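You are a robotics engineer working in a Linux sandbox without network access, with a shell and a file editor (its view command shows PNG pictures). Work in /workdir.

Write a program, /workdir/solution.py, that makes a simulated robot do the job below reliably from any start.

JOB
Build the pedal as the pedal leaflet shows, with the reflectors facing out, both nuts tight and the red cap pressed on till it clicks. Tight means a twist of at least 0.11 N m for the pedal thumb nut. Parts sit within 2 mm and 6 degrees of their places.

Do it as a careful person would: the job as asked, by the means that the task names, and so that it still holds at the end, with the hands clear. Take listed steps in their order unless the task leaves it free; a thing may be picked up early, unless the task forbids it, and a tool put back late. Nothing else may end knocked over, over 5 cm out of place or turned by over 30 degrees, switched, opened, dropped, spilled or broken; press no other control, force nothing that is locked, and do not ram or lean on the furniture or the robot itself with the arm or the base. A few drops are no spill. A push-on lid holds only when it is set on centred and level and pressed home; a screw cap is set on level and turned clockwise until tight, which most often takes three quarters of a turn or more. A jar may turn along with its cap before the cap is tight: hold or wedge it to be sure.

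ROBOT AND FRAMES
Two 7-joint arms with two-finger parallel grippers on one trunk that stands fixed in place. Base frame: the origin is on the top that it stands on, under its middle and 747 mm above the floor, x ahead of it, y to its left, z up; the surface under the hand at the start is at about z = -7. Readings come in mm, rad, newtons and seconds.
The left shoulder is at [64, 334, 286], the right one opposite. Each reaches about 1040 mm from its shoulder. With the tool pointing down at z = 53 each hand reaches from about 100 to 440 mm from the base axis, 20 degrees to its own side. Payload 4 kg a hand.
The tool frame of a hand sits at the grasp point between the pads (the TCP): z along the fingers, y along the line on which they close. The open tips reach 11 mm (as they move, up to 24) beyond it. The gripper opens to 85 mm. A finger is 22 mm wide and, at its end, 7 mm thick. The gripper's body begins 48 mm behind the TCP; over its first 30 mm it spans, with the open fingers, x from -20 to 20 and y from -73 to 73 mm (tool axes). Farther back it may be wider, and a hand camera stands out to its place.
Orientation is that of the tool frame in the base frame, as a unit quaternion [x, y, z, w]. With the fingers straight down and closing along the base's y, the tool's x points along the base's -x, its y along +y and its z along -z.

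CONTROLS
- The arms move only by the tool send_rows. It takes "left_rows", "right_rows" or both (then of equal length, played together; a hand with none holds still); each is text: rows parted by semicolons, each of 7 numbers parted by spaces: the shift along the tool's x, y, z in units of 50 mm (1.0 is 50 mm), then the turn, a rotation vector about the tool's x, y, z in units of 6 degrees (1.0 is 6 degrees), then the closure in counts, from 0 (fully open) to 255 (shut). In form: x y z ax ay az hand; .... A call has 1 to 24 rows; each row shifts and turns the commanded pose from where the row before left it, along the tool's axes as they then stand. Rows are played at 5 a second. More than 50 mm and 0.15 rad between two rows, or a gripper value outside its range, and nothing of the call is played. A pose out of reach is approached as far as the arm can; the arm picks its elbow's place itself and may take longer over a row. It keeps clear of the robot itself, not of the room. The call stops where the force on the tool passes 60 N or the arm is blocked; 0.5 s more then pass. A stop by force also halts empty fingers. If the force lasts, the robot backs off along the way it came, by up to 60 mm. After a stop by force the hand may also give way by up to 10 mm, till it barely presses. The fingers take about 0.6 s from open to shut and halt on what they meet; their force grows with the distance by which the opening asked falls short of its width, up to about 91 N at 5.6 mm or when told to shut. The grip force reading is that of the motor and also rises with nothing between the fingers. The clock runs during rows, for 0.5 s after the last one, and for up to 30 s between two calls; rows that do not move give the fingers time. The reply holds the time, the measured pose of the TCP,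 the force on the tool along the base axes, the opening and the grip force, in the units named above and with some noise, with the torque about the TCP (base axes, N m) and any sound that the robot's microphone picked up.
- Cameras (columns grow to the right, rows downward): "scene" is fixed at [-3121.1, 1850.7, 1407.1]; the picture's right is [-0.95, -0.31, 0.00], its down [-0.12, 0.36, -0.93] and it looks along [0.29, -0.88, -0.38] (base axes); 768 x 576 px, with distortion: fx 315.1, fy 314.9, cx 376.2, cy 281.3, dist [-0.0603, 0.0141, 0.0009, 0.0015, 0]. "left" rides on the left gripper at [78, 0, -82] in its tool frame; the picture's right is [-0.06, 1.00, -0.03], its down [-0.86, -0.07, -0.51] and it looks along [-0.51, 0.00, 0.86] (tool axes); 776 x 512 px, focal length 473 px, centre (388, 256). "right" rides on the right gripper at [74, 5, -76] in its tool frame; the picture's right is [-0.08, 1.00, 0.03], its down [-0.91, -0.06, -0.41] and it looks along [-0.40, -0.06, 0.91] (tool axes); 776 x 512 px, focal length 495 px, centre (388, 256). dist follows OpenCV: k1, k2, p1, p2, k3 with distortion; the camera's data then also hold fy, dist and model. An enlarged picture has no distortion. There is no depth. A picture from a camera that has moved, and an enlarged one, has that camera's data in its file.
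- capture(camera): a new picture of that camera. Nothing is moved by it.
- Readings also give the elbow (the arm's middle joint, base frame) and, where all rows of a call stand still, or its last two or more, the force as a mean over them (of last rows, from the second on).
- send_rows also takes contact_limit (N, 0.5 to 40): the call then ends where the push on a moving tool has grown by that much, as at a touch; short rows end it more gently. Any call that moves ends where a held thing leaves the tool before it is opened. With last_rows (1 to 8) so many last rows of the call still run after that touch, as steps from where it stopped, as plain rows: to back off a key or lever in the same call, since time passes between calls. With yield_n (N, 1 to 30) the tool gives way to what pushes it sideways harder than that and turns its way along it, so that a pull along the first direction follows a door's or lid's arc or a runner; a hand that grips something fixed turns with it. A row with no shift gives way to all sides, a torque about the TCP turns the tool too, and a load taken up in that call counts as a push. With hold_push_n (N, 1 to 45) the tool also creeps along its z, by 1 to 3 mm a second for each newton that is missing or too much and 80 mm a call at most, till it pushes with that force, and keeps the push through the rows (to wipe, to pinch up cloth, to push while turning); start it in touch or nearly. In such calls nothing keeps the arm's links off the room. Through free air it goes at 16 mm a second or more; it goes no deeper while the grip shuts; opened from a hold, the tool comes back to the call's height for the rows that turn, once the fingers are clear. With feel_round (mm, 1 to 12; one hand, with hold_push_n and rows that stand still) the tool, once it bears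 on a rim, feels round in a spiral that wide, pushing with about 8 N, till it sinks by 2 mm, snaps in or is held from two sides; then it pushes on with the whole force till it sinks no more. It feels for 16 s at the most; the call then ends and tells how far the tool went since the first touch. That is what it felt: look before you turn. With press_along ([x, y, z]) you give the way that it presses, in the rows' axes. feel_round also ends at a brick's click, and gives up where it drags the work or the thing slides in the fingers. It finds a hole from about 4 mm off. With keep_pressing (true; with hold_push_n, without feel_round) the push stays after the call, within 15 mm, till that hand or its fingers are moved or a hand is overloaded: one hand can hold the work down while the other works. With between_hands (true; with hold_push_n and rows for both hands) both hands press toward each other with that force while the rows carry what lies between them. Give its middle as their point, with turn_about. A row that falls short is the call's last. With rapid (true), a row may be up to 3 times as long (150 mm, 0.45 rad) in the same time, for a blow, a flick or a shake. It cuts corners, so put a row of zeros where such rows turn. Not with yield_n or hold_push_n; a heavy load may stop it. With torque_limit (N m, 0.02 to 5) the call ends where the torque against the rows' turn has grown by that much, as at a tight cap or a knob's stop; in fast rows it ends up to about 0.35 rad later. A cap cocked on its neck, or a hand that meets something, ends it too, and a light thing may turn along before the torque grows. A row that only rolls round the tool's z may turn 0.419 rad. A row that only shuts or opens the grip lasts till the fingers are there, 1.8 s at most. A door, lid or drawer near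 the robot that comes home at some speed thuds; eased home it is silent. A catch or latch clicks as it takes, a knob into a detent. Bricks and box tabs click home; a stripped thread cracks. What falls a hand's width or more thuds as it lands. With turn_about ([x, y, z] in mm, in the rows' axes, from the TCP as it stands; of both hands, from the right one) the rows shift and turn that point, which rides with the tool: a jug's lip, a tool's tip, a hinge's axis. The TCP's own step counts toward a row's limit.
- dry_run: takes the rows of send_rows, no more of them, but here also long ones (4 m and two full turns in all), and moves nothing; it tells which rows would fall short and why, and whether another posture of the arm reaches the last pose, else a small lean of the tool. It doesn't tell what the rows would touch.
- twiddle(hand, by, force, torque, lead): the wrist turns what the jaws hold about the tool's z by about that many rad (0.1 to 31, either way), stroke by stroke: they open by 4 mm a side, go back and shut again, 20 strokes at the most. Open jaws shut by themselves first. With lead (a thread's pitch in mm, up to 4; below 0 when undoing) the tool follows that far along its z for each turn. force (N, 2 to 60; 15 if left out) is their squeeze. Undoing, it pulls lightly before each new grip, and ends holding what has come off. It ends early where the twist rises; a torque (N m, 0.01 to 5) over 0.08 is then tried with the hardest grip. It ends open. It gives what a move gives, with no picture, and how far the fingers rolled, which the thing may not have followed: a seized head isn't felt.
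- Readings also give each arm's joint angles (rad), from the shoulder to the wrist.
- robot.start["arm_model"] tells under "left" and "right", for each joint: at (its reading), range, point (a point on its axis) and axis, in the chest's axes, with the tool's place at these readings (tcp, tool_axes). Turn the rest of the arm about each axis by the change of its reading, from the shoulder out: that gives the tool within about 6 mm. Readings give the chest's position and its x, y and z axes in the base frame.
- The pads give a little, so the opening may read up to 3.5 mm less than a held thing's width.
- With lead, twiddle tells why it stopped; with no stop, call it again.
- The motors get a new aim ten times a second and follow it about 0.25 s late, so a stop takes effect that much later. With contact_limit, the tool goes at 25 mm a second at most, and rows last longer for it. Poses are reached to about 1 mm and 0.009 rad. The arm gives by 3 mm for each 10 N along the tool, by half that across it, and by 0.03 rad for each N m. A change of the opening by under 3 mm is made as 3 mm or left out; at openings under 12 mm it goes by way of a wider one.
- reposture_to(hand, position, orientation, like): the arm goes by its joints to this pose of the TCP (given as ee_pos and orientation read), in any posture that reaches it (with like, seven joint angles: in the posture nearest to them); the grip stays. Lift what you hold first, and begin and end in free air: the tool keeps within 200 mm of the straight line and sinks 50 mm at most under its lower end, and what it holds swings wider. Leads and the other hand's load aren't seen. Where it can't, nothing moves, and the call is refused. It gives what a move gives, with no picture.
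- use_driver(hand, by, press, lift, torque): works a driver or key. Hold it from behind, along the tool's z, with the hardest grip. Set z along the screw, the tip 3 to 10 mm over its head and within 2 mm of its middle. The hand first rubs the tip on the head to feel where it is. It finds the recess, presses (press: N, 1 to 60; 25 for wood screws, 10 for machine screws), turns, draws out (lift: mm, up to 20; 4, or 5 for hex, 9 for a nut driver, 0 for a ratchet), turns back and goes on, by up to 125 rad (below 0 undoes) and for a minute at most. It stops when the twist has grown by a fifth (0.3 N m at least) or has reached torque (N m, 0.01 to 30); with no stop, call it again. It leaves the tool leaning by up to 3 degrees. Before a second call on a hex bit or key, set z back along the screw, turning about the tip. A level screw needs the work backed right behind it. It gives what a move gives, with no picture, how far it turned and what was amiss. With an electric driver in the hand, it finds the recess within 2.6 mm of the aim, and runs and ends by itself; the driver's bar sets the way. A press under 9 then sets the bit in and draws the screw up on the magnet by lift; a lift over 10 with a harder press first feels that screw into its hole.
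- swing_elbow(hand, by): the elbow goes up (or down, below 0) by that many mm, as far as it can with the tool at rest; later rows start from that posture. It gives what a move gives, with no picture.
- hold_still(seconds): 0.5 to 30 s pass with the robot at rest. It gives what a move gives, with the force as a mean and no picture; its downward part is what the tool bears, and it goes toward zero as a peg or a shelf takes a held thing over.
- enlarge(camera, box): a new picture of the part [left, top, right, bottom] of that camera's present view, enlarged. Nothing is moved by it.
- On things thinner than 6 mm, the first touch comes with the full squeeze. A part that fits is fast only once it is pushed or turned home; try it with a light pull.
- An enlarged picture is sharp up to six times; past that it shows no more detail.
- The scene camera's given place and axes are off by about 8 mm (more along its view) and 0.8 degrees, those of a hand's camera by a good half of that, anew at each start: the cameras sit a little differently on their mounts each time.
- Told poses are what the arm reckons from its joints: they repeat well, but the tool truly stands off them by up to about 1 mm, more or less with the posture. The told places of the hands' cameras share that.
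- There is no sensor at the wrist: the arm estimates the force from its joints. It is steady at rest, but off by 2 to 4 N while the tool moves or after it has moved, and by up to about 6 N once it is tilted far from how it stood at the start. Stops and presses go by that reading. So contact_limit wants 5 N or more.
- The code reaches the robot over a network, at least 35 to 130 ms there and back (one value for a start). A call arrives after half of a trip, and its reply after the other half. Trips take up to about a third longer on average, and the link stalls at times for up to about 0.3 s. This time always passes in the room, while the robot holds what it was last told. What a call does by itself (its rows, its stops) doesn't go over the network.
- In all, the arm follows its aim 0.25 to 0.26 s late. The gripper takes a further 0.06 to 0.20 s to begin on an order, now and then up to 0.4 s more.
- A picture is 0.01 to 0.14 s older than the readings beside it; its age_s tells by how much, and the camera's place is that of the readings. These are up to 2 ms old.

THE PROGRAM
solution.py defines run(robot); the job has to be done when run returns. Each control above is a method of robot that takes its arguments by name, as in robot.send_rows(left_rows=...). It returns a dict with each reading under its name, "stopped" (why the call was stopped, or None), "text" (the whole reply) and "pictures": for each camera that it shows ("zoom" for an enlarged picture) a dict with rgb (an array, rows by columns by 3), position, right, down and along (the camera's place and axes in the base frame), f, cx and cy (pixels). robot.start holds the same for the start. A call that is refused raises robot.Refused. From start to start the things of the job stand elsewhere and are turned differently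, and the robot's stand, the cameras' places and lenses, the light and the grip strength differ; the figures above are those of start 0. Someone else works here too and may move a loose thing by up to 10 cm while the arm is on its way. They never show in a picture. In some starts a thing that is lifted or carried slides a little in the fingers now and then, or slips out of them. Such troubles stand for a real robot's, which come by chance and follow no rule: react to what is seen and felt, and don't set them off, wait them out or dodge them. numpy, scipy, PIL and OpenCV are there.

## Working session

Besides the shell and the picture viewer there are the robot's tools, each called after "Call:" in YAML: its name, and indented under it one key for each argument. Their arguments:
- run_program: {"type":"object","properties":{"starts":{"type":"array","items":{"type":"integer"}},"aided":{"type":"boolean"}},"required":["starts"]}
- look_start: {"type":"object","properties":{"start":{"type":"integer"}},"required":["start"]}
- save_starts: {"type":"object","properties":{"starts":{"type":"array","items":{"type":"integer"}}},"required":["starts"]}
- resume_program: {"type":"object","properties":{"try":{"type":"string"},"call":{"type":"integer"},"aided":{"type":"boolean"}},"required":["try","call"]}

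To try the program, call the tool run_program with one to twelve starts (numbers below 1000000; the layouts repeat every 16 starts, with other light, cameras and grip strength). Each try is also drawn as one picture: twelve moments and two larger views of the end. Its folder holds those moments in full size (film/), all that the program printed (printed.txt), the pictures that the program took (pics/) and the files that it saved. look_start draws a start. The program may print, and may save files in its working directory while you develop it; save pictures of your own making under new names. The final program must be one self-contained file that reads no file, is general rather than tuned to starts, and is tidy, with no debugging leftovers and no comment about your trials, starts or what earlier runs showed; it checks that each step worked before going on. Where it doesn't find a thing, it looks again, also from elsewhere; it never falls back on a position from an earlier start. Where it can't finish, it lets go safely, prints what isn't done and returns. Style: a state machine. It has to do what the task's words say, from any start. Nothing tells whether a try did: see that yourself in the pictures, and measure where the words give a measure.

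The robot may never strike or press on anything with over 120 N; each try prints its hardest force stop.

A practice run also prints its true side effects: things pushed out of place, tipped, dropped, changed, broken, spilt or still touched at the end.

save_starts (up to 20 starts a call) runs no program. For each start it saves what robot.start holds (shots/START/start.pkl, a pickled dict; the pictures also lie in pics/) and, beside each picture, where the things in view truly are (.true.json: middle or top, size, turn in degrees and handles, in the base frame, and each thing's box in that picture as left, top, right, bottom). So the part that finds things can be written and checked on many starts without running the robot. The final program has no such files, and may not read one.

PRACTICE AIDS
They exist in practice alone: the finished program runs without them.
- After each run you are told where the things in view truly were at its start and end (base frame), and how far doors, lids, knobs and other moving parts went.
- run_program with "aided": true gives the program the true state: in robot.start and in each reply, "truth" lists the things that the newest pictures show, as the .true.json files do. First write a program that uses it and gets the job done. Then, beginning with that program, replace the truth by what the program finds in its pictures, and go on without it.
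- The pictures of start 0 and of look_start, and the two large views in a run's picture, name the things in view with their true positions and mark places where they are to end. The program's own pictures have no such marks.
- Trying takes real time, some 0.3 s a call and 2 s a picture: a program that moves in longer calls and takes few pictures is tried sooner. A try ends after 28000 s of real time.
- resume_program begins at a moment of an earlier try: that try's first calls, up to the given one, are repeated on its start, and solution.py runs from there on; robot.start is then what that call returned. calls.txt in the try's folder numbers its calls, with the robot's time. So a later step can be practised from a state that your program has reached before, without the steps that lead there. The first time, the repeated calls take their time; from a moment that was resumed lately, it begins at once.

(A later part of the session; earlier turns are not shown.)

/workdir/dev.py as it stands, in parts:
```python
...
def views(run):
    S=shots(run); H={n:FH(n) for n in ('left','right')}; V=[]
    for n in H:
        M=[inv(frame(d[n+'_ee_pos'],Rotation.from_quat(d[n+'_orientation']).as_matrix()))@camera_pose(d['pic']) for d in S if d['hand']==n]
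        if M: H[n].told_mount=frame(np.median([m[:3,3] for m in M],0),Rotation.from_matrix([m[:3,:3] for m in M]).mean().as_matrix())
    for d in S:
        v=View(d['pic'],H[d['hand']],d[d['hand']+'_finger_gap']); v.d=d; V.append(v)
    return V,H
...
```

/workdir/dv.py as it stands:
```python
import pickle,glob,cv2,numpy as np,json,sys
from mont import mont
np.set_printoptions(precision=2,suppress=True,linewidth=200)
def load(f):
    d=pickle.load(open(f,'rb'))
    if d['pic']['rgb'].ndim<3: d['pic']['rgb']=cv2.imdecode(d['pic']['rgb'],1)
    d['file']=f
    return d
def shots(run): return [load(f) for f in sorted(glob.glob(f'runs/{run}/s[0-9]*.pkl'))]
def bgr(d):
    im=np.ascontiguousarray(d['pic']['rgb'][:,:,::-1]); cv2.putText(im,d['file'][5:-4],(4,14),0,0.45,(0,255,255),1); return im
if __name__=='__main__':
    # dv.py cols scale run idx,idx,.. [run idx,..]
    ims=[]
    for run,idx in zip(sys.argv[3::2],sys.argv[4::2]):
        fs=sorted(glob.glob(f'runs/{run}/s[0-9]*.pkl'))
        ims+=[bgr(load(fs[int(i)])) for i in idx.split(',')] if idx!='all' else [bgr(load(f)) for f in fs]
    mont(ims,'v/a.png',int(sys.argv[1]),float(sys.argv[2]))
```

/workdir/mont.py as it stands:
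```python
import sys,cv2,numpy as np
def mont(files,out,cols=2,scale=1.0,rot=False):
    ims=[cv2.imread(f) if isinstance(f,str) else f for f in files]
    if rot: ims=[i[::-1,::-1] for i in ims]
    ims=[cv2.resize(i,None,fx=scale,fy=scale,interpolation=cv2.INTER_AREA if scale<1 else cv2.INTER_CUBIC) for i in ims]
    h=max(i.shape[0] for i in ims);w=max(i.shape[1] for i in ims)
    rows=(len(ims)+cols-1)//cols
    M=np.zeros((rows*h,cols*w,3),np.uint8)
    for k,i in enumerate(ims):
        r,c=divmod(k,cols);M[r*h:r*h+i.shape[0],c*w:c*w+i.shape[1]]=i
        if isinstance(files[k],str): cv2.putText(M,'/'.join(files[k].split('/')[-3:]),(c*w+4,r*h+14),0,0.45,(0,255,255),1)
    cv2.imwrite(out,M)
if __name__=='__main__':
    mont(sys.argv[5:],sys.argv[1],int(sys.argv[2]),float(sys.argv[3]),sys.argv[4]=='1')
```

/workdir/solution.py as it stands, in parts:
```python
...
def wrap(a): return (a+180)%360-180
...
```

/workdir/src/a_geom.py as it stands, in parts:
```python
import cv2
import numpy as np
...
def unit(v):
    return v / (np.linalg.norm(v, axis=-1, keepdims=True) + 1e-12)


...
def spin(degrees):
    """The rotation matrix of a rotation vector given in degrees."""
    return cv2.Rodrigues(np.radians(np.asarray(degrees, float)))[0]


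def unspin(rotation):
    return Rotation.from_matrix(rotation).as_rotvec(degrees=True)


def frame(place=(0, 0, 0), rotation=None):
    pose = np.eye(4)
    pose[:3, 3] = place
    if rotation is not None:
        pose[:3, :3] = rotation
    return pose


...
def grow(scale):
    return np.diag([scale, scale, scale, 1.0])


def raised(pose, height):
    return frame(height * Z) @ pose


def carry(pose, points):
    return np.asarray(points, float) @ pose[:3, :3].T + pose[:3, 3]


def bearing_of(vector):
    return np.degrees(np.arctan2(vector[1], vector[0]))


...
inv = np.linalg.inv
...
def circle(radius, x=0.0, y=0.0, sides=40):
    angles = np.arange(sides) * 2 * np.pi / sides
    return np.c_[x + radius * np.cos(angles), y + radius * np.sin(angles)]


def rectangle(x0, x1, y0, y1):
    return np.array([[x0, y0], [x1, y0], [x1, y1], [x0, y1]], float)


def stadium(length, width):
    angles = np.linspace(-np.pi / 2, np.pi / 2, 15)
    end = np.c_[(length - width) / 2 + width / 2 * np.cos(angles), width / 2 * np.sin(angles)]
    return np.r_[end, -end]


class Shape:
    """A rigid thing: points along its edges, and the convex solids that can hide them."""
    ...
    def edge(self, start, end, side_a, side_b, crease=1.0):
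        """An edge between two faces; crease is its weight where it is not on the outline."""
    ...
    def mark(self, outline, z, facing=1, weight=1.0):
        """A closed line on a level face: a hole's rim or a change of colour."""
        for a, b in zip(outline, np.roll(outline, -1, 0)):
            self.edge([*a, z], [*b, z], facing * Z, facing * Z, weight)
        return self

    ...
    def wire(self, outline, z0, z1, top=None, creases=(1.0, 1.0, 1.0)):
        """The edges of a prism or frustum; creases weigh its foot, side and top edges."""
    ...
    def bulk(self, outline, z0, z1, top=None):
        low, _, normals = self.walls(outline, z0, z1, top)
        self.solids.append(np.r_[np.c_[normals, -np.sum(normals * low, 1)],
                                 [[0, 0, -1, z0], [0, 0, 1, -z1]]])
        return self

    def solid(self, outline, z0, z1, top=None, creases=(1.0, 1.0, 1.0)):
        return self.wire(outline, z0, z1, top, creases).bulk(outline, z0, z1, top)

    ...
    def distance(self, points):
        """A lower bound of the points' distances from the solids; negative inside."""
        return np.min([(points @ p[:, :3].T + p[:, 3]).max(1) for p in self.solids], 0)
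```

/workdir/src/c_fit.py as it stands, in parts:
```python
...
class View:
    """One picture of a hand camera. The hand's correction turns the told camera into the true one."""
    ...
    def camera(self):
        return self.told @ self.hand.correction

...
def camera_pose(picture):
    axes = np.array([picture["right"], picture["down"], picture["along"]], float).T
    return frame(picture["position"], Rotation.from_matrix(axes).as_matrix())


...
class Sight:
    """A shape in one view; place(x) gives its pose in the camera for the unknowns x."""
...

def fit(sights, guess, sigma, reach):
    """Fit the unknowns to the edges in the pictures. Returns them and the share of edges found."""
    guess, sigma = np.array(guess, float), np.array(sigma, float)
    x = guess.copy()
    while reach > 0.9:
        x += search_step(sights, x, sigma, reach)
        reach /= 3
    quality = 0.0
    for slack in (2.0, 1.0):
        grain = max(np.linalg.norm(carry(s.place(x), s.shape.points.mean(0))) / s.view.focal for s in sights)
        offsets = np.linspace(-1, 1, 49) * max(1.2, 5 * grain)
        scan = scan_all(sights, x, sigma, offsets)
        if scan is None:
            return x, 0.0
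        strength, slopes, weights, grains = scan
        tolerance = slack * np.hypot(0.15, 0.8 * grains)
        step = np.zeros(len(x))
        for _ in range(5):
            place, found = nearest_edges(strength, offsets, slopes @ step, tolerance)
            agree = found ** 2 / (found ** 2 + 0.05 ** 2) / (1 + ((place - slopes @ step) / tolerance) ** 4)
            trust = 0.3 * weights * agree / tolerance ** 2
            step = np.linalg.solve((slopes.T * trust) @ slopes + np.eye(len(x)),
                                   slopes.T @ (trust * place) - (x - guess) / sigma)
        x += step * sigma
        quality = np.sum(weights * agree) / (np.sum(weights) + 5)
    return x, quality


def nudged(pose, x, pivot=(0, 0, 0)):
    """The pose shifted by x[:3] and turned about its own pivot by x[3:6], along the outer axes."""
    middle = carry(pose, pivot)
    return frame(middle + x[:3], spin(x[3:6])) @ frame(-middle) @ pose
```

View /workdir/v/a.png

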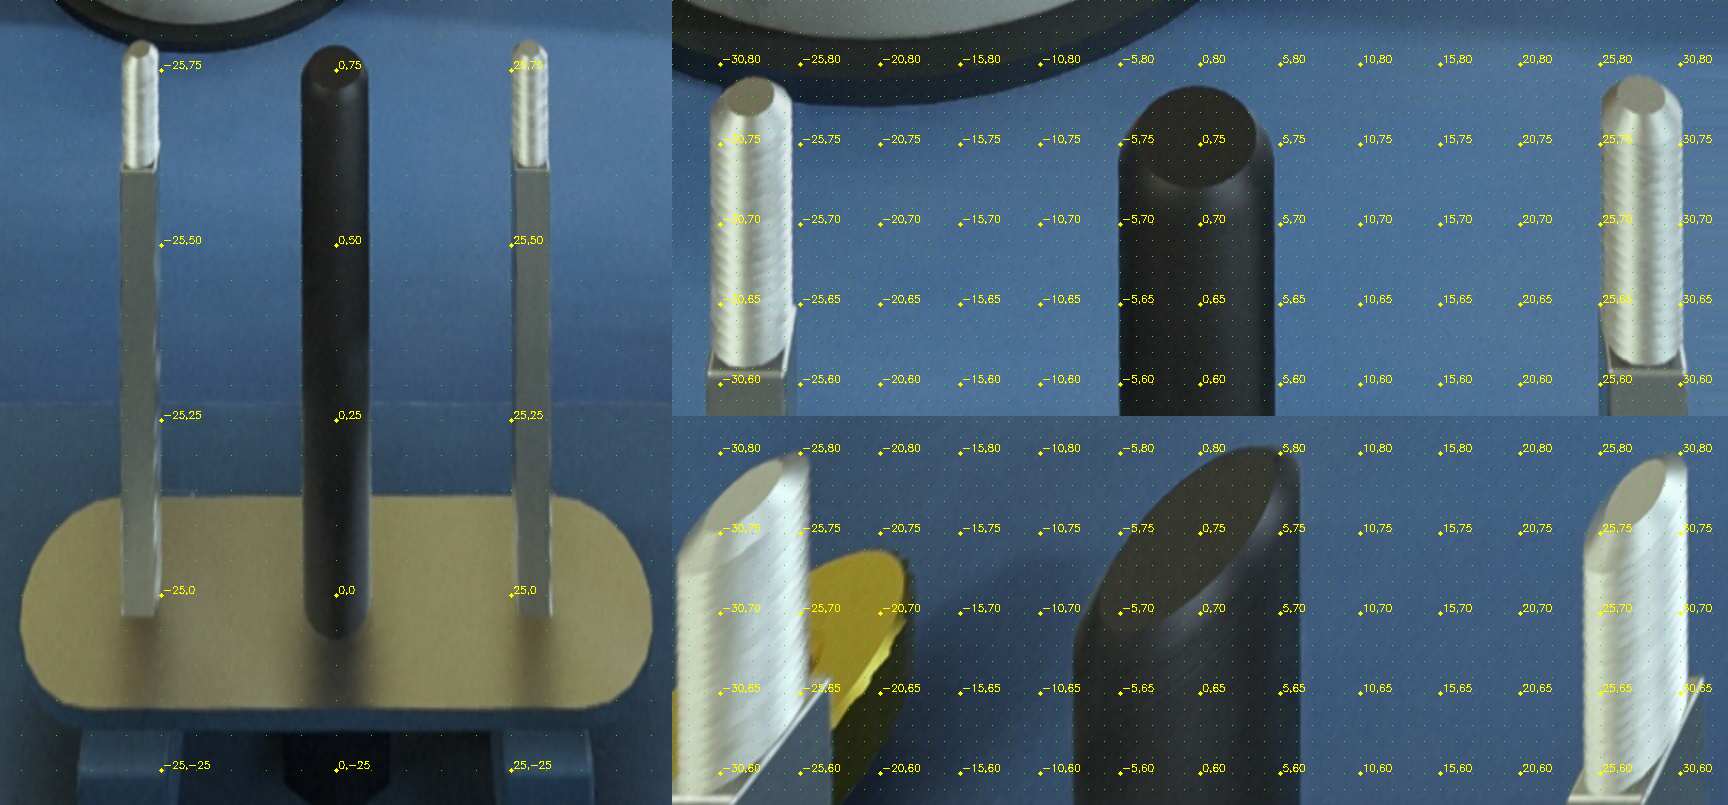

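View /workdir/v/b.png

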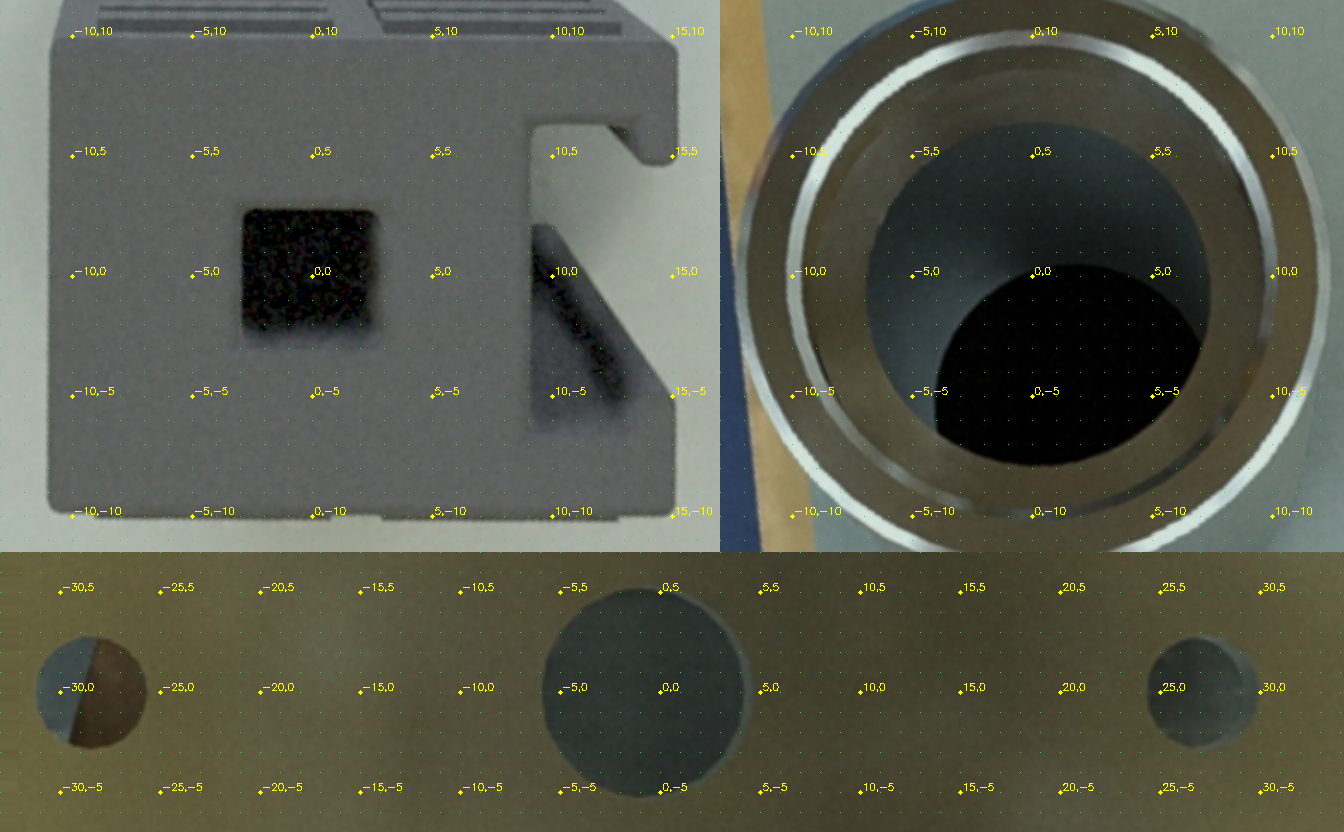

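```bash
cd /workdir; sed -i 's/^import cv2$/import functools\n\nimport cv2/' src/a_geom.py; cat > src/b_shapes.py <<'E'
# --------------------------------------------------------------------------- the kit
# Nominal sizes in mm; the kit's common scale is measured. A part's frame stands on its
# underside, on the axis of its hole. The jig's frame lies on the lower plate, x along the rods.

ROD_X, ROD_TOP, SPINDLE_TOP, BODY_TOP, PLATE_TOP = 28.0, 78.3, 75.6, 64.0, 67.0
SLOT_X = 11.3
BOARD_Z, TABLE_Z = -41.2, -53.2
BOARD_OUTLINE = rectangle(-360, 360, -55, 165)


def bearing_shape():
    shape = Shape(1.5).solid(circle(9.5), 0, 6.5, creases=(0.2, 0, 0.2))
    for radius in (8.26, 6.46):
        shape.mark(circle(radius), 6.5, 1, 2.0).mark(circle(radius), 0, -1, 2.0)
    return shape


def barrel_shape():
    shape = Shape(2.5).solid(circle(12.45), 0.3, 63.7, creases=(0.7, 0, 0.7))
    return shape.mark(circle(10.0), 63.8, 1, 0.7).mark(circle(10.0), 0.2, -1, 0.7)


def block_shape():
    half = np.array([(-11, -10), (15.2, -10), (15.2, -4.6), (13.45, -4.6), (13.45, -6.4), (9.15, -6.4)])
    shape = Shape(1.5).wire(np.r_[half, half[::-1] * [1, -1]], 0, 64, creases=(0.4, 0.2, 0.4))
    shape.bulk(rectangle(-11, 9.15, -10, 10), 0, 64)
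    for y0, y1, lip0, lip1 in ((-10, -6.4, -10, -4.6), (6.4, 10, 4.6, 10)):
        shape.bulk(rectangle(0, 15.2, y0, y1), 0, 64).bulk(rectangle(13.45, 15.2, lip0, lip1), 0, 64)
    hole = rectangle(-2.85, 2.85, -2.85, 2.85)
    return shape.mark(hole, 64).mark(hole, 0, -1)


def plate_shape():
    shape = Shape(2.0).solid(stadium(90, 24), 0, 3, creases=(0.5, 0, 0.5))
    for hole in (circle(5.25, sides=20), circle(2.8, -ROD_X, sides=16), circle(2.8, ROD_X, sides=16)):
        shape.mark(hole, 3).mark(hole, 0, -1)
    return shape


def nut_shape():
    shape = Shape(1.5).solid(circle(6.3), 0, 3.6, creases=(0.5, 0, None))
    shape.solid(circle(9.3), 3.5, 14, creases=(0.6, 0, 0.6))
    return shape.mark(circle(3.6, sides=24), 14).mark(circle(3.2, sides=24), 0, -1)


def cap_shape():
    shape = Shape(1.5).solid(circle(9), 0, 12, creases=(0.4, 0, 0))
    shape.solid(circle(9), 12, 14, circle(7.6), creases=(None, 0, 0.4))
    return shape.mark(circle(5.1, sides=24), 0, -1)


def jig_shape():
    shape = Shape(3.0).solid(stadium(90, 24), -3, 0, creases=(0, 0, 1))
    shape.solid(circle(4.87), 0, 73.8, creases=(0, 0, 0))
    shape.solid(circle(4.87, sides=24), 73.8, SPINDLE_TOP, circle(3.7, sides=24), creases=(None, 0, 0.5))
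    for x in (-ROD_X, ROD_X):
        shape.solid(rectangle(x - 2.5, x + 2.5, -2.5, 2.5), 0, 63.6, creases=(0, 0.3, 0.3))
        shape.solid(circle(2.5, x, sides=20), 63.5, 76.6, creases=(None, 0, 0))
        shape.solid(circle(2.5, x, sides=12), 76.6, ROD_TOP, circle(1.5, x, sides=12), creases=(None, 0, 1))
    return shape


def stand_shape():
    """The jig's foot and the board that carries it."""
    shape = Shape(5.0).solid(rectangle(-64.7, 64.7, -44.7, 44.7), BOARD_Z, -21.6, creases=(0, 0, 0.4))
    shape.spacing = 14.0
    return shape.solid(BOARD_OUTLINE, TABLE_Z, BOARD_Z, creases=(0, 0, 0))


JIG, STAND = jig_shape(), stand_shape()
SHAPES = {
    "bearing": bearing_shape(),
    "barrel": barrel_shape(),
    "block": block_shape(),
    "reflector": Shape(1.2).solid(rectangle(-1.75, 1.75, -6, 6), 0, 62, creases=(0.2, 0.1, 0.2)),
    "plate": plate_shape(),
    "nut": nut_shape(),
    "cap": cap_shape(),
}

# --------------------------------------------------------------------------- the gripper


def tip_reach(gap):
    """How far the finger tips stand beyond the TCP; they swing on 57.5 mm links."""
    return -33.3 + np.sqrt(57.5 ** 2 - (gap / 2 - 5.5) ** 2)


def finger_boxes(gap):
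    """One finger as boxes in the tool frame: half width in x, then the spans in y and z."""
    y, tip = gap / 2, tip_reach(gap)
    return [(11, y, y + 6.6, tip - 37, tip - 2), (8.5, y, y + 6.6, tip - 37, tip),
            (8, y + 6, y + 13.5, tip - 40, tip - 6), (19.5, y + 1, y + 15, tip - 58, tip - 37.5),
            (14, y + 1, y + 32, tip - 58, tip - 40), (20, 0.6 * y, 0.5 * y + 52, -55, tip - 54)]


@functools.lru_cache(maxsize=None)
def jaws_shape(gap):
    shape = Shape(5.0).bulk(rectangle(-20, 20, -70, 70), -95, -48)
    for half, y0, y1, z0, z1 in finger_boxes(gap):
        shape.bulk(rectangle(-half, half, y0, y1), z0, z1).bulk(rectangle(-half, half, -y1, -y0), z0, z1)
    return shape


def strip_shape():
    """The light flank of a finger pad that faces the camera, from the middle of the pad's tip."""
    shape = Shape(1.0)
    for y in (-2.5, 2.5):
        shape.edge([11, y, -36], [11, y, -11], X, X)
    shape.spacing = 0.5
    return shape.edge([11, -2, -36.7], [11, 2, -36.7], X, X).edge([10.3, -2, -1.7], [10.3, 2, -1.7], X, X)


STRIP = strip_shape()


E
cat > t3.py <<'E'
from dev import *
def strip_sights(view,mount_of,index):
    out=[]
    for side in (-1,1):
        def place(x,side=side):
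            gap=view.gap+x[index]
            return inv(mount_of(x))@frame([0,side*(gap/2+4.05),tip_reach(gap)])
        out.append(Sight(view,STRIP,place))
    return out
def calib(vs):
    h=vs[0].hand; m=lambda x:h.told_mount@frame(x[:3],spin(x[3:6]))
    S=[s for i,v in enumerate(vs) for s in strip_sights(v,m,6+i)]
    x,q=fit(S,np.zeros(6+len(vs)),[4,4,6,.4,.4,.4]+[.3]*len(vs),12)
    h.correction=frame(x[:3],spin(x[3:6])); return x,q
if __name__=='__main__':
    V,H=views('009_start3'); t=time.time(); print(calib(V[10:13]),time.time()-t); print(calib(V[10:14]))
    for r in sorted(glob.glob('runs/00[345]_*')):
        V,H=views(r[5:]); print(r[5:],*['%s %.2f'%calib([v]) for v in (V[1],V[7])])
E
python3 t3.py
```

```text
(array([-4.36,  0.53,  2.16, -0.13, -0.41, -0.13, -0.26, -0.23, -0.08]), np.float64(0.9076181280933154)) 0.07299399375915527
(array([-4.37, -3.34,  9.34, -0.04, -0.28, -0.14, -0.11, -0.13, -0.03, -0.04]), np.float64(0.5284770197391258))
003_start1 [ 0.03  1.07 -0.07 -0.04 -0.08 -0.16 -0.07] 0.89 [ 0.58  3.05 -2.36 -0.02 -0.04  0.65 -0.05] 0.64
003_start16 [-0.04 -0.42  3.08 -0.    0.08  0.12 -0.02] 0.87 [ 0.01 -4.54  3.94 -0.29 -0.15 -0.06 -0.17] 0.90
003_start17 [  1.93  -4.11 -11.78   0.04   0.09  -0.01  -0.08] 0.79 [ 0.75 -6.43 -2.09 -0.3   0.02  0.14 -0.25] 0.78
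004_start2 [ 1.21 -2.42 -2.19 -0.31 -0.13  0.1  -0.21] 0.75 [-3.3  -3.19  4.46  0.11 -0.12 -0.4  -0.03] 0.87
004_start3 [-5.06  0.45  1.92 -0.21 -0.26 -0.34 -0.13] 0.87 [-4.29  1.91 -0.25 -0.33 -0.17 -0.24 -0.12] 0.87
004_start4 [ 3.46 -1.05  4.9   0.02  0.07  0.11 -0.  ] 0.88 [ 3.   -1.72 -1.45 -0.29 -0.04  0.03 -0.19] 0.90
004_start5 [ 0.28  0.94  1.57 -0.26 -0.11 -0.37 -0.11] 0.94 [-2.21 -2.6   5.24 -0.13  0.01  0.43 -0.15] 0.84
004_start6 [-3.19 -3.88 -3.96 -0.24 -0.04  0.35 -0.19] 0.88 [ 2.01 -1.54  6.04  0.06  0.12  0.22 -0.12] 0.88
004_start7 [-2.17 -2.06  2.48  0.14 -0.07 -0.24 -0.06] 0.88 [-0.65  1.2  -5.6   0.27 -0.24 -0.4   0.  ] 0.86
004_start8 [ 2.65  2.01  4.03 -0.19  0.11 -0.04 -0.09] 0.88 [ 2.01  2.88  8.31 -0.07 -0.06  0.18 -0.12] 0.91
005_start10 [ 0.98  2.51 -5.23 -0.22 -0.18 -0.18 -0.18] 0.88 [ 0.81 -0.73  9.49  0.05 -0.   -0.04  0.02] 0.68
005_start11 [-2.74  0.91  0.55  0.02 -0.09 -0.08 -0.04] 0.84 [-2.62  0.04  5.29 -0.34  0.05  0.03 -0.15] 0.93
005_start12 [-0.49 -0.15  2.78 -0.06  0.22 -0.   -0.12] 0.85 [ 2.29 -2.73  0.85 -0.    0.16  0.46 -0.05] 0.91
005_start13 [ 3.28  2.23 -4.56 -0.22  0.14 -0.08 -0.09] 0.89 [ 2.39 -2.11 -1.84  0.06  0.01  0.07 -0.09] 0.88
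005_start14 [-0.94  4.37 10.3  -0.04  0.07  0.27  0.01] 0.84 [ 0.07  1.72  8.39  0.02  0.06  0.22 -0.05] 0.88
005_start15 [ 0.81 -0.29 -2.15 -0.12 -0.06 -0.29 -0.14] 0.85 [ 1.81  3.72 -3.79  0.1   0.03 -0.39 -0.03] 0.85
005_start32 [-2.82  4.7  -4.72 -0.06 -0.06  0.05 -0.05] 0.41 [-1.57 -0.78  1.58 -0.19  0.13 -0.17 -0.17] 0.90
005_start33 [ 0.77  4.62 -2.83 -0.05  0.02 -0.05 -0.03] 0.30 [-3.04  3.53  7.29 -0.22  0.2   0.13 -0.09] 0.94
005_start9 [-0.2   2.06  0.47 -0.06  0.01  0.06  0.03] 0.67 [-0.94 -1.09  0.88 -0.03  0.11  0.37 -0.03] 0.91
```

```bash
cd /workdir; python3 - <<'E'
import re
p='src/c_fit.py'; s=open(p).read()
s=s.replace('''def fit(sights, guess, sigma, reach):''','''def fit(sights, guess, sigma, reach, start=None):''').replace("    x = guess.copy()\n","    x = np.array(guess if start is None else start, float)\n")
s+='''def fit_pose(views, shape, pose, sigma, reach, screens=(), pivot=(0, 0, 0), scale=1.0):
    """Refine the pose of a thing that stands still. Returns the pose and the fit's quality."""
    sights = [Sight(view, shape, lambda x, back=inv(view.camera): back @ nudged(pose, x, pivot) @ grow(scale),
                    [view.fingers(), *screens]) for view in views]
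    x, quality = fit(sights, np.zeros(6), np.maximum(sigma, 1e-3), reach)
    return nudged(pose, x, pivot), quality


CAMERA_SIGMA = np.array([3.0, 3.0, 6.0, 0.3, 0.3, 0.3])


def correction_of(x):
    return frame(x[:3], spin(x[3:6]))


def strip_sights(view, first, gap_index):
    """Both finger pads in a view; x[first:] corrects the camera and x[gap_index] the opening."""
    def place(x, side):
        gap = view.gap + x[gap_index]
        mount = view.hand.told_mount @ correction_of(x[first:])
        return inv(mount) @ frame([0, side * (gap / 2 + 3.95), tip_reach(gap)])
    return [Sight(view, STRIP, functools.partial(place, side=side)) for side in (-1, 1)]


def fit_camera_to_fingers(views):
    """Where a hand's camera truly sits, from pictures of its own fingers at several openings."""
    sights = [sight for i, view in enumerate(views) for sight in strip_sights(view, 0, 6 + i)]
    sigma = np.r_[CAMERA_SIGMA, [0.25] * len(views)]
    starts = [np.r_[0, down, along, np.zeros(len(sigma) - 3)] for down in (0, -4, 4) for along in (0, -6, 6, -13, 13)]
    return max((fit(sights, 0 * sigma, sigma, 8, start) for start in starts), key=lambda result: result[1])


'''
open(p,'w').write(s)
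p='src/b_shapes.py'; s=open(p).read()
s=s.replace("shape.spacing = 0.5","shape.spacing = 0.25")
open(p,'w').write(s)
E
cat > src/d_hand.py <<'E'
# --------------------------------------------------------------------------- the arms

WRIST_BACK, UPPER_ARM, FOREARM = 309.5, 420.8, 314.4


def tool_rotation(heading, pitch=0.0):
    """Fingers down with the camera toward the heading; pitch swings the fingers toward the camera."""
    return spin(heading * Z) @ np.diag([1.0, -1.0, -1.0]) @ spin(pitch * Y)


def heading_of(pose):
    return bearing_of(np.cross(Z, pose[:3, 1]))


def counts_of(gap):
    return int(np.clip(round(255 * (1 - gap / 85.0)), 0, 255))


class Trouble(Exception):
    """A step did not go as planned."""


class Hand:
    """One arm with its gripper and camera. aim is the commanded pose, pose the measured one."""

    def __init__(self, robot, name):
        self.robot, self.name = robot, name
        self.side = 1 if name == "left" else -1
        start = robot.start
        foot, shoulder = np.array(start["arm_model"][name]["point"][:2]) + start["chest position"]
        self.shoulder = np.array([foot[0], foot[1], shoulder[2]])
        self.read(start)
        self.aim, self.readings = self.pose, 1
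        self.counts = counts_of(self.gap)
        self.told_mount = inv(self.pose) @ camera_pose(start["pictures"][name])
        self.focal = float(start["pictures"][name]["f"])
        self.correction = np.eye(4)

    # ---- readings

    def read(self, reply):
        self.reply = reply
        rotation = Rotation.from_quat(reply[self.name + "_orientation"]).as_matrix()
        self.pose = frame(reply[self.name + "_ee_pos"], rotation)
        self.force = np.array(reply[self.name + "_wrist_force"], float)
        self.gap = float(reply[self.name + "_finger_gap"])
        self.squeeze = float(reply[self.name + "_gripper_force"])
        self.joints = np.array(reply[self.name + "_joint angles"], float)
        self.elbow = np.array(reply[self.name + "_elbow"], float)
        return reply

    @property
    def mount(self):
        return self.told_mount @ self.correction

    def capture(self):
        return View(self.robot.capture(camera=self.name)["pictures"][self.name], self, self.gap)

    def zoom(self, points):
        """An enlarged picture that holds these points of the base frame."""
        seen = carry(inv(self.pose @ self.mount), points)
        size = np.array([776.0, 512.0])
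        pixels = np.clip(size / 2 + self.focal * seen[:, :2] / np.maximum(seen[:, 2:], 1), 0, size)
        span = size * np.clip(np.max((np.ptp(pixels, axis=0) + 24) / size), 1 / 5, 1)
        corner = np.clip((pixels.min(0) + pixels.max(0) - span) / 2, 0, size - span)
        box = [int(v) for v in (*corner, *(corner + span))]
        return View(self.robot.enlarge(camera=self.name, box=box)["pictures"]["zoom"], self, self.gap)

    # ---- kinematics

    def posture(self, pose):
        """Elbow-up joint angles for a tool pose, the elbow's place and the wrist's distance."""
        reach = pose[:3, 3] - WRIST_BACK * pose[:3, 2] - self.shoulder
        length = np.linalg.norm(reach)
        outward = unit(reach * [1, 1, 0])
        hinge = np.array([-outward[1], outward[0], 0])
        bend = np.arccos(np.clip((length ** 2 - UPPER_ARM ** 2 - FOREARM ** 2) / (2 * UPPER_ARM * FOREARM), -1, 1))
        lean = np.arccos(reach[2] / length) - np.arctan2(FOREARM * np.sin(bend), UPPER_ARM + FOREARM * np.cos(bend))
        forearm = np.sin(lean + bend) * outward + np.cos(lean + bend) * Z
        inward = np.cos(lean + bend) * outward - np.sin(lean + bend) * Z
        fingers = pose[:3, 2]
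        joints = [-self.side * np.arctan2(outward[1], outward[0]), lean, 0.0, bend,
                  self.side * np.arctan2(fingers @ hinge, fingers @ inward),
                  np.arccos(np.clip(fingers @ forearm, -1, 1)),
                  -self.side * np.arctan2(forearm @ pose[:3, 1], forearm @ pose[:3, 0])]
        return np.array(joints), self.shoulder + UPPER_ARM * (np.sin(lean) * outward + np.cos(lean) * Z), length

    def wound_heading(self, pose):
        """The tool's heading, counted so that the wrist never winds through its stop."""
        outward = bearing_of(pose[:3, 3] - WRIST_BACK * pose[:3, 2] - self.shoulder)
        return outward + wrap(heading_of(pose) - outward)

    def line(self, start, goal, step):
        """Poses from start to goal, one for each row."""
        headings = self.wound_heading(start), self.wound_heading(goal)
        leans = [tool_rotation(h).T @ pose[:3, :3] for h, pose in zip(headings, (start, goal))]
        swing, shift = unspin(leans[0].T @ leans[1]), goal[:3, 3] - start[:3, 3]
        angle = np.hypot(np.linalg.norm(swing), headings[1] - headings[0])
        count = int(np.ceil(max(np.linalg.norm(shift) / step, angle / 7.5, 1e-6)))
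        return [frame(start[:3, 3] + t * shift,
                      tool_rotation(headings[0] + t * (headings[1] - headings[0])) @ leans[0] @ spin(t * swing))
                for t in np.arange(1, count + 1) / count]

    def route(self, goals, step, start=None):
        poses = [self.aim if start is None else start]
        for goal in goals:
            poses += self.line(poses[-1], goal, step)
        return poses[1:]

    # ---- motion

    def rows(self, poses):
        rows, last = [], self.aim
        for pose in poses:
            change = inv(last) @ pose
            numbers = [*(change[:3, 3] / 50), *(unspin(change[:3, :3]) / 6)]
            rows.append(" ".join(f"{v:.6f}" for v in numbers) + f" {self.counts}")
            last = pose
        return {self.name + "_rows": "; ".join(rows)}

    def play(self, poses, **options):
        """Play one row for each pose. Returns why the robot stopped, or None."""
        for first in range(0, len(poses), 24):
            batch = poses[first:first + 24]
            reply = self.read(self.robot.send_rows(**self.rows(batch), **options))
            self.aim = batch[-1]
            if reply["stopped"] or "hold_push_n" in options:
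                self.forget_aim()
            if reply["stopped"]:
                return reply["stopped"]
        return None

    def forget_aim(self):
        self.aim, self.readings = self.pose, 0

    def miss(self, goal):
        """How far the tool stands from a pose, in mm, with 1 mm for each degree."""
        change = inv(goal) @ self.pose
        return np.linalg.norm(change[:3, 3]) + np.linalg.norm(unspin(change[:3, :3]))

    def go(self, *goals, step=40.0, **options):
        """Move through free air. Each arrival also sharpens the estimate of the commanded pose."""
        stopped = self.play(self.route(goals, step) + [goals[-1]], **options)
        if stopped:
            raise Trouble(f"the {self.name} arm was stopped on its way: {stopped}")
        for _ in range(3):
            self.readings = min(self.readings + 1, 4) if self.miss(goals[-1]) < 3 else 1
            change = inv(self.aim) @ self.pose
            self.aim = self.aim @ frame(change[:3, 3] / self.readings, spin(unspin(change[:3, :3]) / self.readings))
            if self.miss(goals[-1]) < 3:
                return
            if self.miss(goals[-1]) > 25:
                break
            self.play(self.route(goals[-1:], 10.0) + [goals[-1]])
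        raise Trouble(f"the {self.name} arm fell short of its aim")

    def open_to(self, gap):
        self.counts = counts_of(gap)
        self.play([self.aim])


E
cat > devtail.py <<'E'

# ---------------- development harness
import pickle, time
np.set_printoptions(precision=2, suppress=True, linewidth=220)
LOG = open('log.txt', 'w')
def log(*a): print(*a, file=LOG, flush=True)
def short(h):
    r = h.reply
    return 'p%s F%s Tz%.2f gap%.1f sq%.0f %s' % (h.pose[:3, 3], h.force, r[h.name + '_ft_torque'][2], h.gap, h.squeeze, [l[:150] for l in r['text'].split('\n') if not l.startswith(('left_', 'right_', 'chest', 'time_s')) and 'joints allow' not in l] or '')
def ps(P): return '%s yaw%.1f tilt%s' % (P[:3, 3], bearing_of(P[:3, 0]), np.degrees(P[:2, 2]).round(1))
class Spy:
    def __init__(s, robot):
        s.r = robot; s.start = robot.start; s.Refused = robot.Refused; s.n = 0; s.calls = 0; s.last = robot.start; s.truth = robot.start.get('truth'); s.full = open('moves.txt', 'w')
    def __getattr__(s, name):
        f = getattr(s.r, name)
        def call(**k):
            r = f(**k); s.calls += 1
            if name in ('capture', 'enlarge'):
                pic = dict(list(r['pictures'].values())[0]); pic['rgb'] = cv2.imencode('.png', pic['rgb'], [cv2.IMWRITE_PNG_COMPRESSION, 1])[1]
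                d = {a: v for a, v in s.last.items() if a not in ('pictures', 'arm_model')}
                s.truth = d['truth'] = r.get('truth'); d['pic'] = pic; d['hand'] = k['camera']; d['box'] = k.get('box')
                pickle.dump(d, open('s%03d_%s.pkl' % (s.n, k['camera']), 'wb')); s.n += 1
                print(s.calls, name, 'pic', s.n - 1, file=s.full, flush=True)
            elif name == 'dry_run':
                print(s.calls, name, r['text'][:300], file=s.full, flush=True)
            else:
                s.last = r
                h = k.get('hand') or ('left' if 'left_rows' in k else 'right')
                rows = k.get(h + '_rows', '')
                print(s.calls, 't%.0f' % r['time_s'], name[:7], h[0], rows.count(';') + 1, rows.split(' ')[-1], {a: b for a, b in k.items() if 'rows' not in a and a not in ('hand', 'position', 'orientation', 'like')} or '', r[h + '_ee_pos'], 'F', r[h + '_wrist_force'], 'g', r[h + '_finger_gap'], r[h + '_gripper_force'], 'q', np.array(r[h + '_joint angles']),
                      [l[:220] for l in r['text'].split('\n') if not l.startswith(('left_', 'right_', 'chest', 'time_s')) and 'joints allow' not in l] or '', file=s.full, flush=True)
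            return r
        return call
E
cat > exp1.py <<'E'
def run(robot):
    robot=Spy(robot); L,Rr=Hand(robot,'left'),Hand(robot,'right'); h=L
    T=lambda p,psi,pit=0: frame(p,tool_rotation(psi,pit))
    Rr.go(T([150,-660,330],-75)); h.go(T([260,0,300],-84))
    log(h.joints,h.posture(h.pose)[0],Rr.joints,Rr.posture(Rr.pose)[0])
    vs=[]
    for g in (85,50,20): h.open_to(g); vs.append(h.capture())
    x,q=fit_camera_to_fingers(vs); h.correction=correction_of(x); log('cal',x,q)
    s=0.995; J=frame([213,-18,50],spin([0,0,-84.2]))
    def tr(name): log('   truth',[(t['centre'],t['yaw'],t['tilt']) for t in robot.truth if name in t['name']])
    def find(kind,P,psi):
        h.go(T([*P[:2,3],200],psi)); sh=SHAPES[kind]; top=sh.points[:,2].max()
        v=[h.zoom(carry(P,sh.points))]; h.go(T(P[:3,3]+[0,0,top+45],psi)); v.append(h.zoom(carry(P,sh.points)))
        P,q=fit_pose(v,sh,P,[2,2,1,0,0,3 if kind in('block','reflector','plate') else 0],3,scale=s); log(kind,'found',ps(P),q); return P
    def pick(kind,P,rel,tipz,width,psi=None):
        h.open_to(width+16); psi0=bearing_of(P[:3,0])+rel
        P=find(kind,P,psi0); G=P@T([0,0,tipz+tip_reach(width)],rel)
        h.go(G,step=10); h.open_to(width-4); O=inv(h.pose)@P; log('grip',short(h))
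        h.go(raised(G,15),step=5); h.go(raised(G,215-G[2,3])); return O
    def inhand(kind,O):
        sh=SHAPES[kind]; v=h.zoom(carry(h.pose@O,sh.points)); piv=carry(inv(O),[0,0,20])
        S=[Sight(v,sh,lambda x:inv(h.mount)@nudged(O,x,piv)@grow(s),[v.fingers()])]
        x,q=fit(S,np.zeros(6),[.7,1,.7,.7,1.5,1.5 if kind in('block','reflector','plate') else .001],2); log('inhand',x,q); return nudged(O,x,piv)
    def rejig():
        nonlocal J
        v=h.zoom(carry(J,JIG.points)); J,q=fit_pose([v],JIG,J,[.7,.7,.2,0,0,.3],1.5,scale=s); log('jig',ps(J),q)
    def insert(kind,O,seat,entry,depth,lim=8):
        seat=seat.copy(); seat[:3,3]*=s
        G=lambda z: J@raised(seat,z*s-seat[2,3])@inv(O)
        g=G(entry); h.go(raised(g,max(215-g[2,3],15))); O=inhand(kind,O)
        h.go(G(entry+8),step=10)
        for k in range(4):
            h.go(G(entry+2),step=3); log(' hover err',(h.pose@O)[:3,3]-(G(entry+2)@O)[:3,3],short(h)); h.zoom(carry(J,JIG.points[JIG.points[:,2]>55]))
            st=h.play(h.route([G(entry-6)],1.0),contact_limit=lim); log(' entry',(inv(J)@h.pose@O)[:3,3],short(h))
            if not st: break
            h.zoom(carry(J,JIG.points[JIG.points[:,2]>55])); h.go(G(entry+5),step=3)
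        else: return O
        st=h.play(h.route([G(depth)],3.0)+[G(depth)],contact_limit=15); log(' down',(inv(J)@h.pose@O)[:3,3],short(h)); return O
    def release(name,by=8):
        h.open_to(h.gap+by); log(' open',short(h)); h.go(raised(h.aim,215-h.aim[2,3]),step=15); h.zoom(carry(J,JIG.points)); tr(name)
    F=lambda x,y,z,a: frame([x,y,z],spin([0,0,a]))
    h.go(T([213,-18,190],-84)); rejig()
    O=pick('bearing',F(210,-178,17,-84),0,0.3,19); insert('bearing',O,F(0,0,0,0),SPINDLE_TOP,10); release('bearing')
    O=pick('barrel',F(207,-317,9,-30),0,46,25); insert('barrel',O,F(0,0,0,0),SPINDLE_TOP,-3); release('barrel')
    O=pick('bearing',F(217,-248,17,-84),0,0.3,19); insert('bearing',O,F(0,0,0,0),SPINDLE_TOP,64.5); release('bearing')
    O=pick('block',F(294,-152,9,-177),180,46,20); insert('block',O,F(-28,0,0,180),ROD_TOP,-3); release('block')
    O=pick('block',F(219.6,183.4,9,-139),0,46,20) if 0 else None
    O=pick('reflector',F(253,174,9,97),180,48,12); insert('reflector',O,F(-28-SLOT_X,0,0,180),BODY_TOP,18); release('reflector')
    O=pick('plate',F(352,-229,21,112-180),0,-2,24); insert('plate',O,F(0,0,0,0),ROD_TOP,67); release('plate')
    O=pick('nut',F(308,-234,9,-84),0,3.5,18.6); insert('nut',O,F(28,0,0,0),ROD_TOP,60,15)
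E
cat src/*.py devtail.py exp1.py > solution.py
```

```text
(no output)
```

Call:
run_program:
  starts: [3]
  aided: true

```text
start 3: the program ran to its end; ended at 205 s after 168 calls; force stops 0; side effects: pd nut2 is still touched; picture: runs/010_start3/film.png
truly, at the start (base frame, mm): rubber tread block middle [292.0, -152.0, 41.0], turned -177.0 degrees; pedal end plate middle [352.0, -229.0, 23.0], turned 112.0 degrees; pedal thumb nut middle [308.0, -234.0, 16.0], turned 97.0 degrees; cassette leaflet middle [556.0, 249.0, 123.0], turned -84.0 degrees; pedal leaflet middle [546.0, -244.0, 123.0], turned -77.0 degrees; pedal board middle [268.0, -12.0, 11.0], turned -84.0 degrees; pedal spindle in its jig middle [213.0, -18.0, 69.0], turned -84.0 degrees
truly, at the end (base frame, mm): pedal barrel middle [213.0, -18.0, 82.0], turned -48.0 degrees; rubber tread block middle [218.0, 182.0, 41.0], turned -139.0 degrees; pedal reflector middle [253.0, 282.0, 40.0], turned 86.0 degrees; pedal reflector middle [210.0, 21.0, 81.0], turned 97.0 degrees; pedal end plate middle [214.0, -18.0, 120.0], turned 96.0 degrees; pedal thumb nut middle [137.0, 86.0, 4.0], turned 119.0 degrees; pedal thumb nut middle [216.0, -46.0, 128.0], turned 97.0 degrees; pedal spindle in its jig middle [213.0, -18.0, 69.0], turned -84.0 degrees; pedal board middle [268.0, -12.0, 11.0], turned -84.0 degrees; hub in its jig middle [354.0, -3.0, -158.0], turned -84.0 degrees; pedal leaflet middle [546.0, -244.0, 123.0], turned -77.0 degrees; cassette board middle [400.0, 1.0, -224.0], turned -84.0 degrees
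```

```bash
cd /workdir; cut -c1-210 runs/010_start3/log.txt
```

```text
[ 0.68  0.23 -0.43  1.65  0.1   1.28  0.34] [1.03 0.2  0.   1.66 0.   1.28 0.44] [ 0.66 -0.18  1.83  1.74  0.17  1.36 -0.17] [-1.3   0.08  0.    1.71  0.    1.35 -0.01]
cal [-4.63  0.25  2.36 -0.04 -0.37 -0.09 -0.25 -0.17  0.02] 0.8906496512272342
jig [213.4  -18.6   49.94] yaw-84.2 tilt[0. 0.] 0.7183367493665548
bearing found [ 209.78 -179.69   18.12] yaw-84.0 tilt[-0.  0.] 0.8088943232492026
grip p[ 209.7 -179.6   42.7] F[-0.5 -0.5 -1.5] Tz0.22 gap18.8 sq36 
inhand [-0.76  0.07  0.23  0.03  0.47 -0.  ] 0.8016819101246839
 hover err [-0.18 -0.31 -0.35] p[213.4 -19.7 151.6] F[-1.1  1.4 -1.2] Tz0.08 gap18.8 sq36 
 entry [ 0.1  -0.09 68.86] p[213.5 -19.5 143.6] F[-2.  -0.3 -1.1] Tz0.09 gap18.8 sq36 
 down [-0.1  -0.07  9.06] p[213.5 -19.3  83.8] F[-1.8 -0.7 -0.1] Tz0.04 gap18.8 sq36 
 open p[213.5 -19.2  83.7] F[-1.8 -0.5 -0.1] Tz0.05 gap26.4 sq0 
   truth [([214.0, -18.0, 53.0], 87.0, 0)]
barrel found [ 207.18 -317.57    8.64] yaw-30.0 tilt[-0.  0.] 0.5523229693030574
grip p[ 207.  -317.    78.5] F[-0.6 -1.2 -0.4] Tz0.02 gap23.6 sq30 
inhand [-0.87 -0.3  -0.43 -0.44 -0.14  0.  ] 0.6118575311328048
 hover err [-0.71 -0.14  0.12] p[212.9 -19.3 196.7] F[-1.4  0.6 -1.8] Tz0.00 gap23.6 sq30 
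 entry [-0.08 -0.21 69.03] p[213.4 -19.1 188.4] F[-1.9  1.  -0.7] Tz0.18 gap23.6 sq30 
 down [1.58 0.54 5.83] p[213.9 -20.3 125.2] F[-0.8  2.6 18.8] Tz0.12 gap23.6 sq30 
 open p[213.9 -20.2 125.4] F[-0.3 -0.2 -0.4] Tz0.05 gap31.9 sq0 
   truth [([214.0, -20.0, 88.0], -48.0, 0)]
bearing found [ 216.92 -248.96   17.99] yaw-84.0 tilt[-0.  0.] 0.7831611749466775
grip p[ 217.6 -248.7   42.5] F[-1.4 -1.8 -0.9] Tz-0.02 gap18.4 sq28 
inhand [-0.86 -0.7   0.14 -0.02  0.59  0.  ] 0.8024469606092942
 hover err [ 0.65 -0.4   0.32] p[214.2 -19.9 152.1] F[-1.  -0.4 -0.5] Tz0.05 gap18.4 sq28 
 entry [-0.29  0.08 70.43] p[213.6 -19.2 145. ] F[-1.   1.2  1.7] Tz0.05 gap18.4 sq28 
 down [ 0.1  -0.37 69.53] p[213.2 -19.7 144.1] F[-1.4  3.4 11.8] Tz0.03 gap18.4 sq28 
 open p[213.2 -19.6 143.6] F[-0.7  0.1 -0.8] Tz-0.02 gap26.4 sq0 
   truth [([213.0, -18.0, 116.0], -69.0, 8)]
block found [ 294.39 -152.7     8.66] yaw-177.3 tilt[0. 0.] 0.6840767259676058
grip p[ 295.1 -153.    79.2] F[ 0.2  1.4 -0.3] Tz0.07 gap18.8 sq33 
inhand [-0.52  0.41 -0.1   0.4  -0.51  0.03] 0.5730515357379695
 hover err [-0.43 -0.14 -0.48] p[210.3   8.2 199.8] F[ 0.1 -1.  -1.3] Tz0.06 gap18.8 sq33 
 entry [-27.04  -0.31  77.62] p[210.5   7.5 198. ] F[-0.4  1.4 -1.2] Tz0.04 gap18.8 sq33 ["stopped in row 7 (left hand): the force on the tool changed by as much as was asked; the commanded pose now lies on the
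 hover err [ 0.07  0.26 -0.48] p[210.8   8.6 199.8] F[-1.   0.6 -2.5] Tz0.09 gap18.8 sq33 
 entry [-28.25  -0.39  76.82] p[210.5   8.7 197.2] F[-0.9  1.1 -1.7] Tz0.14 gap18.8 sq33 ["stopped in row 7 (left hand): the force on the tool changed by as much as was asked; the commanded pose now lies on the
 hover err [-0.03  0.06  0.72] p[210.7   8.4 201. ] F[-1.1 -0.3 -0.3] Tz0.16 gap18.8 sq33 
 entry [-28.35  -0.38  76.82] p[210.5   8.8 197.2] F[-0.7  0.5 -0.3] Tz-0.12 gap18.8 sq33 ["stopped in row 9 (left hand): the force on the tool changed by as much as was asked; the commanded pose now lies on th
 hover err [ 0.28 -0.64  0.12] p[211.    7.9 200.4] F[-0.6  0.4 -0.1] Tz-0.03 gap18.8 sq33 
 entry [-27.31  -0.08  77.42] p[210.9   7.8 197.8] F[-1.   0.8  0.8] Tz0.10 gap18.8 sq33 ["stopped in row 8 (left hand): the force on the tool changed by as much as was asked; the commanded pose now lies on the
 open p[210.8   7.7 203.7] F[ 0.6 -0.6 -1. ] Tz-0.07 gap26.4 sq0 
   truth [([218.0, 182.0, 41.0], -139.0, 0), ([210.0, 12.0, 82.0], 96.0, 0)]
reflector found [252.88 173.19   8.44] yaw96.8 tilt[-0. -0.] 0.7175369467825774
grip p[253.2 172.4  80.7] F[-1.2 -0.9 -2.4] Tz-0.01 gap12.0 sq34 
inhand [-0.77  0.11 -0.16 -0.23 -0.48  0.15] 0.6960253014976034
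 hover err [0.26 0.25 0.19] p[210.3  19.3 187.9] F[-0.5 -0.2 -0.6] Tz0.14 gap12.0 sq33 
 entry [-38.6    0.51  61.76] p[210.6  18.6 183.8] F[-0.4 -1.   3.4] Tz0.08 gap12.0 sq33 ["stopped in row 9 (left hand): the force on the tool changed by as much as was asked; the commanded pose now lies on the
 hover err [-0.96  0.45  0.09] p[209.1  19.5 187.8] F[ 0.4  1.1 -0.7] Tz0.09 gap12.0 sq33 
 entry [-39.37  -1.14  61.26] p[208.9  19.  183.3] F[0.1 0.9 1.8] Tz0.00 gap12.0 sq34 ["stopped in row 9 (left hand): the force on the tool changed by as much as was asked; the commanded pose now lies on the ro
 hover err [0.24 0.49 0.79] p[209.8  19.  188.5] F[-0.9  0.2 -0.1] Tz0.02 gap12.0 sq34 
 entry [-38.75   0.32  61.16] p[209.9  18.4 183.2] F[-1.5  1.4 12.2] Tz0.01 gap12.0 sq34 
 down [-38.84   0.44  18.95] p[209.9  18.8 141. ] F[-1.7  0.  -1.1] Tz0.05 gap12.0 sq34 
 open p[209.8  18.8 140.9] F[-1.7  0.1 -1.3] Tz0.04 gap19.6 sq0 
   truth [([253.0, 282.0, 40.0], 86.0, 0), ([210.0, 21.0, 81.0], 97.0, 0)]
plate found [ 352.27 -230.57   20.78] yaw-68.4 tilt[ 0. -0.] 0.6035729313950154
grip p[ 352.9 -231.    45.3] F[-1.4  2.2  2.8] Tz-0.05 gap24.0 sq37 
inhand [-0.93 -0.52 -0.07 -0.01  0.28 -0.08] 0.7516362167802254
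 hover err [-0.33 -0.15  0.22] p[213.1 -20.4 154.5] F[-1.2  1.1 -0.3] Tz-0.01 gap24.0 sq37 
 entry [-0.37  0.17 72.22] p[213.6 -19.9 146.6] F[-1.5  1.9  0. ] Tz0.12 gap24.0 sq37 
 down [-0.73  0.24 68.42] p[213.6 -19.5 142.8] F[-1.4  3.1  2.8] Tz0.09 gap24.0 sq38 
 open p[213.7 -20.3 140.9] F[-1.1  0.9 -1.3] Tz0.07 gap32.9 sq0 
   truth [([214.0, -18.0, 120.0], 96.0, 0)]
nut found [ 307.84 -234.66    8.2 ] yaw-84.0 tilt[-0. -0.] 0.43274803689048197
grip p[ 307.5 -234.6   36.5] F[ 0.4  0.2 -1.1] Tz0.17 gap18.8 sq42 
inhand [-1.2   0.2  -0.82 -0.02  0.34 -0.  ] 0.37496974134922856
 hover err [ 0.41  0.01 -0.11] p[216.7 -47.6 157.2] F[-0.8  0.5 -1. ] Tz0.10 gap18.8 sq42 
 entry [27.57  0.24 71.89] p[216.5 -47.3 149.3] F[-0.5  0.2 -1.5] Tz0.10 gap18.8 sq42 
 down [27.75  0.02 70.99] p[216.3 -47.5 148.4] F[-0.5  0.  -0.5] Tz0.14 gap18.8 sq42 ["stopped in row 5 (left hand): the force on the tool changed by as much as was asked; the commanded pose now lies on the row
```

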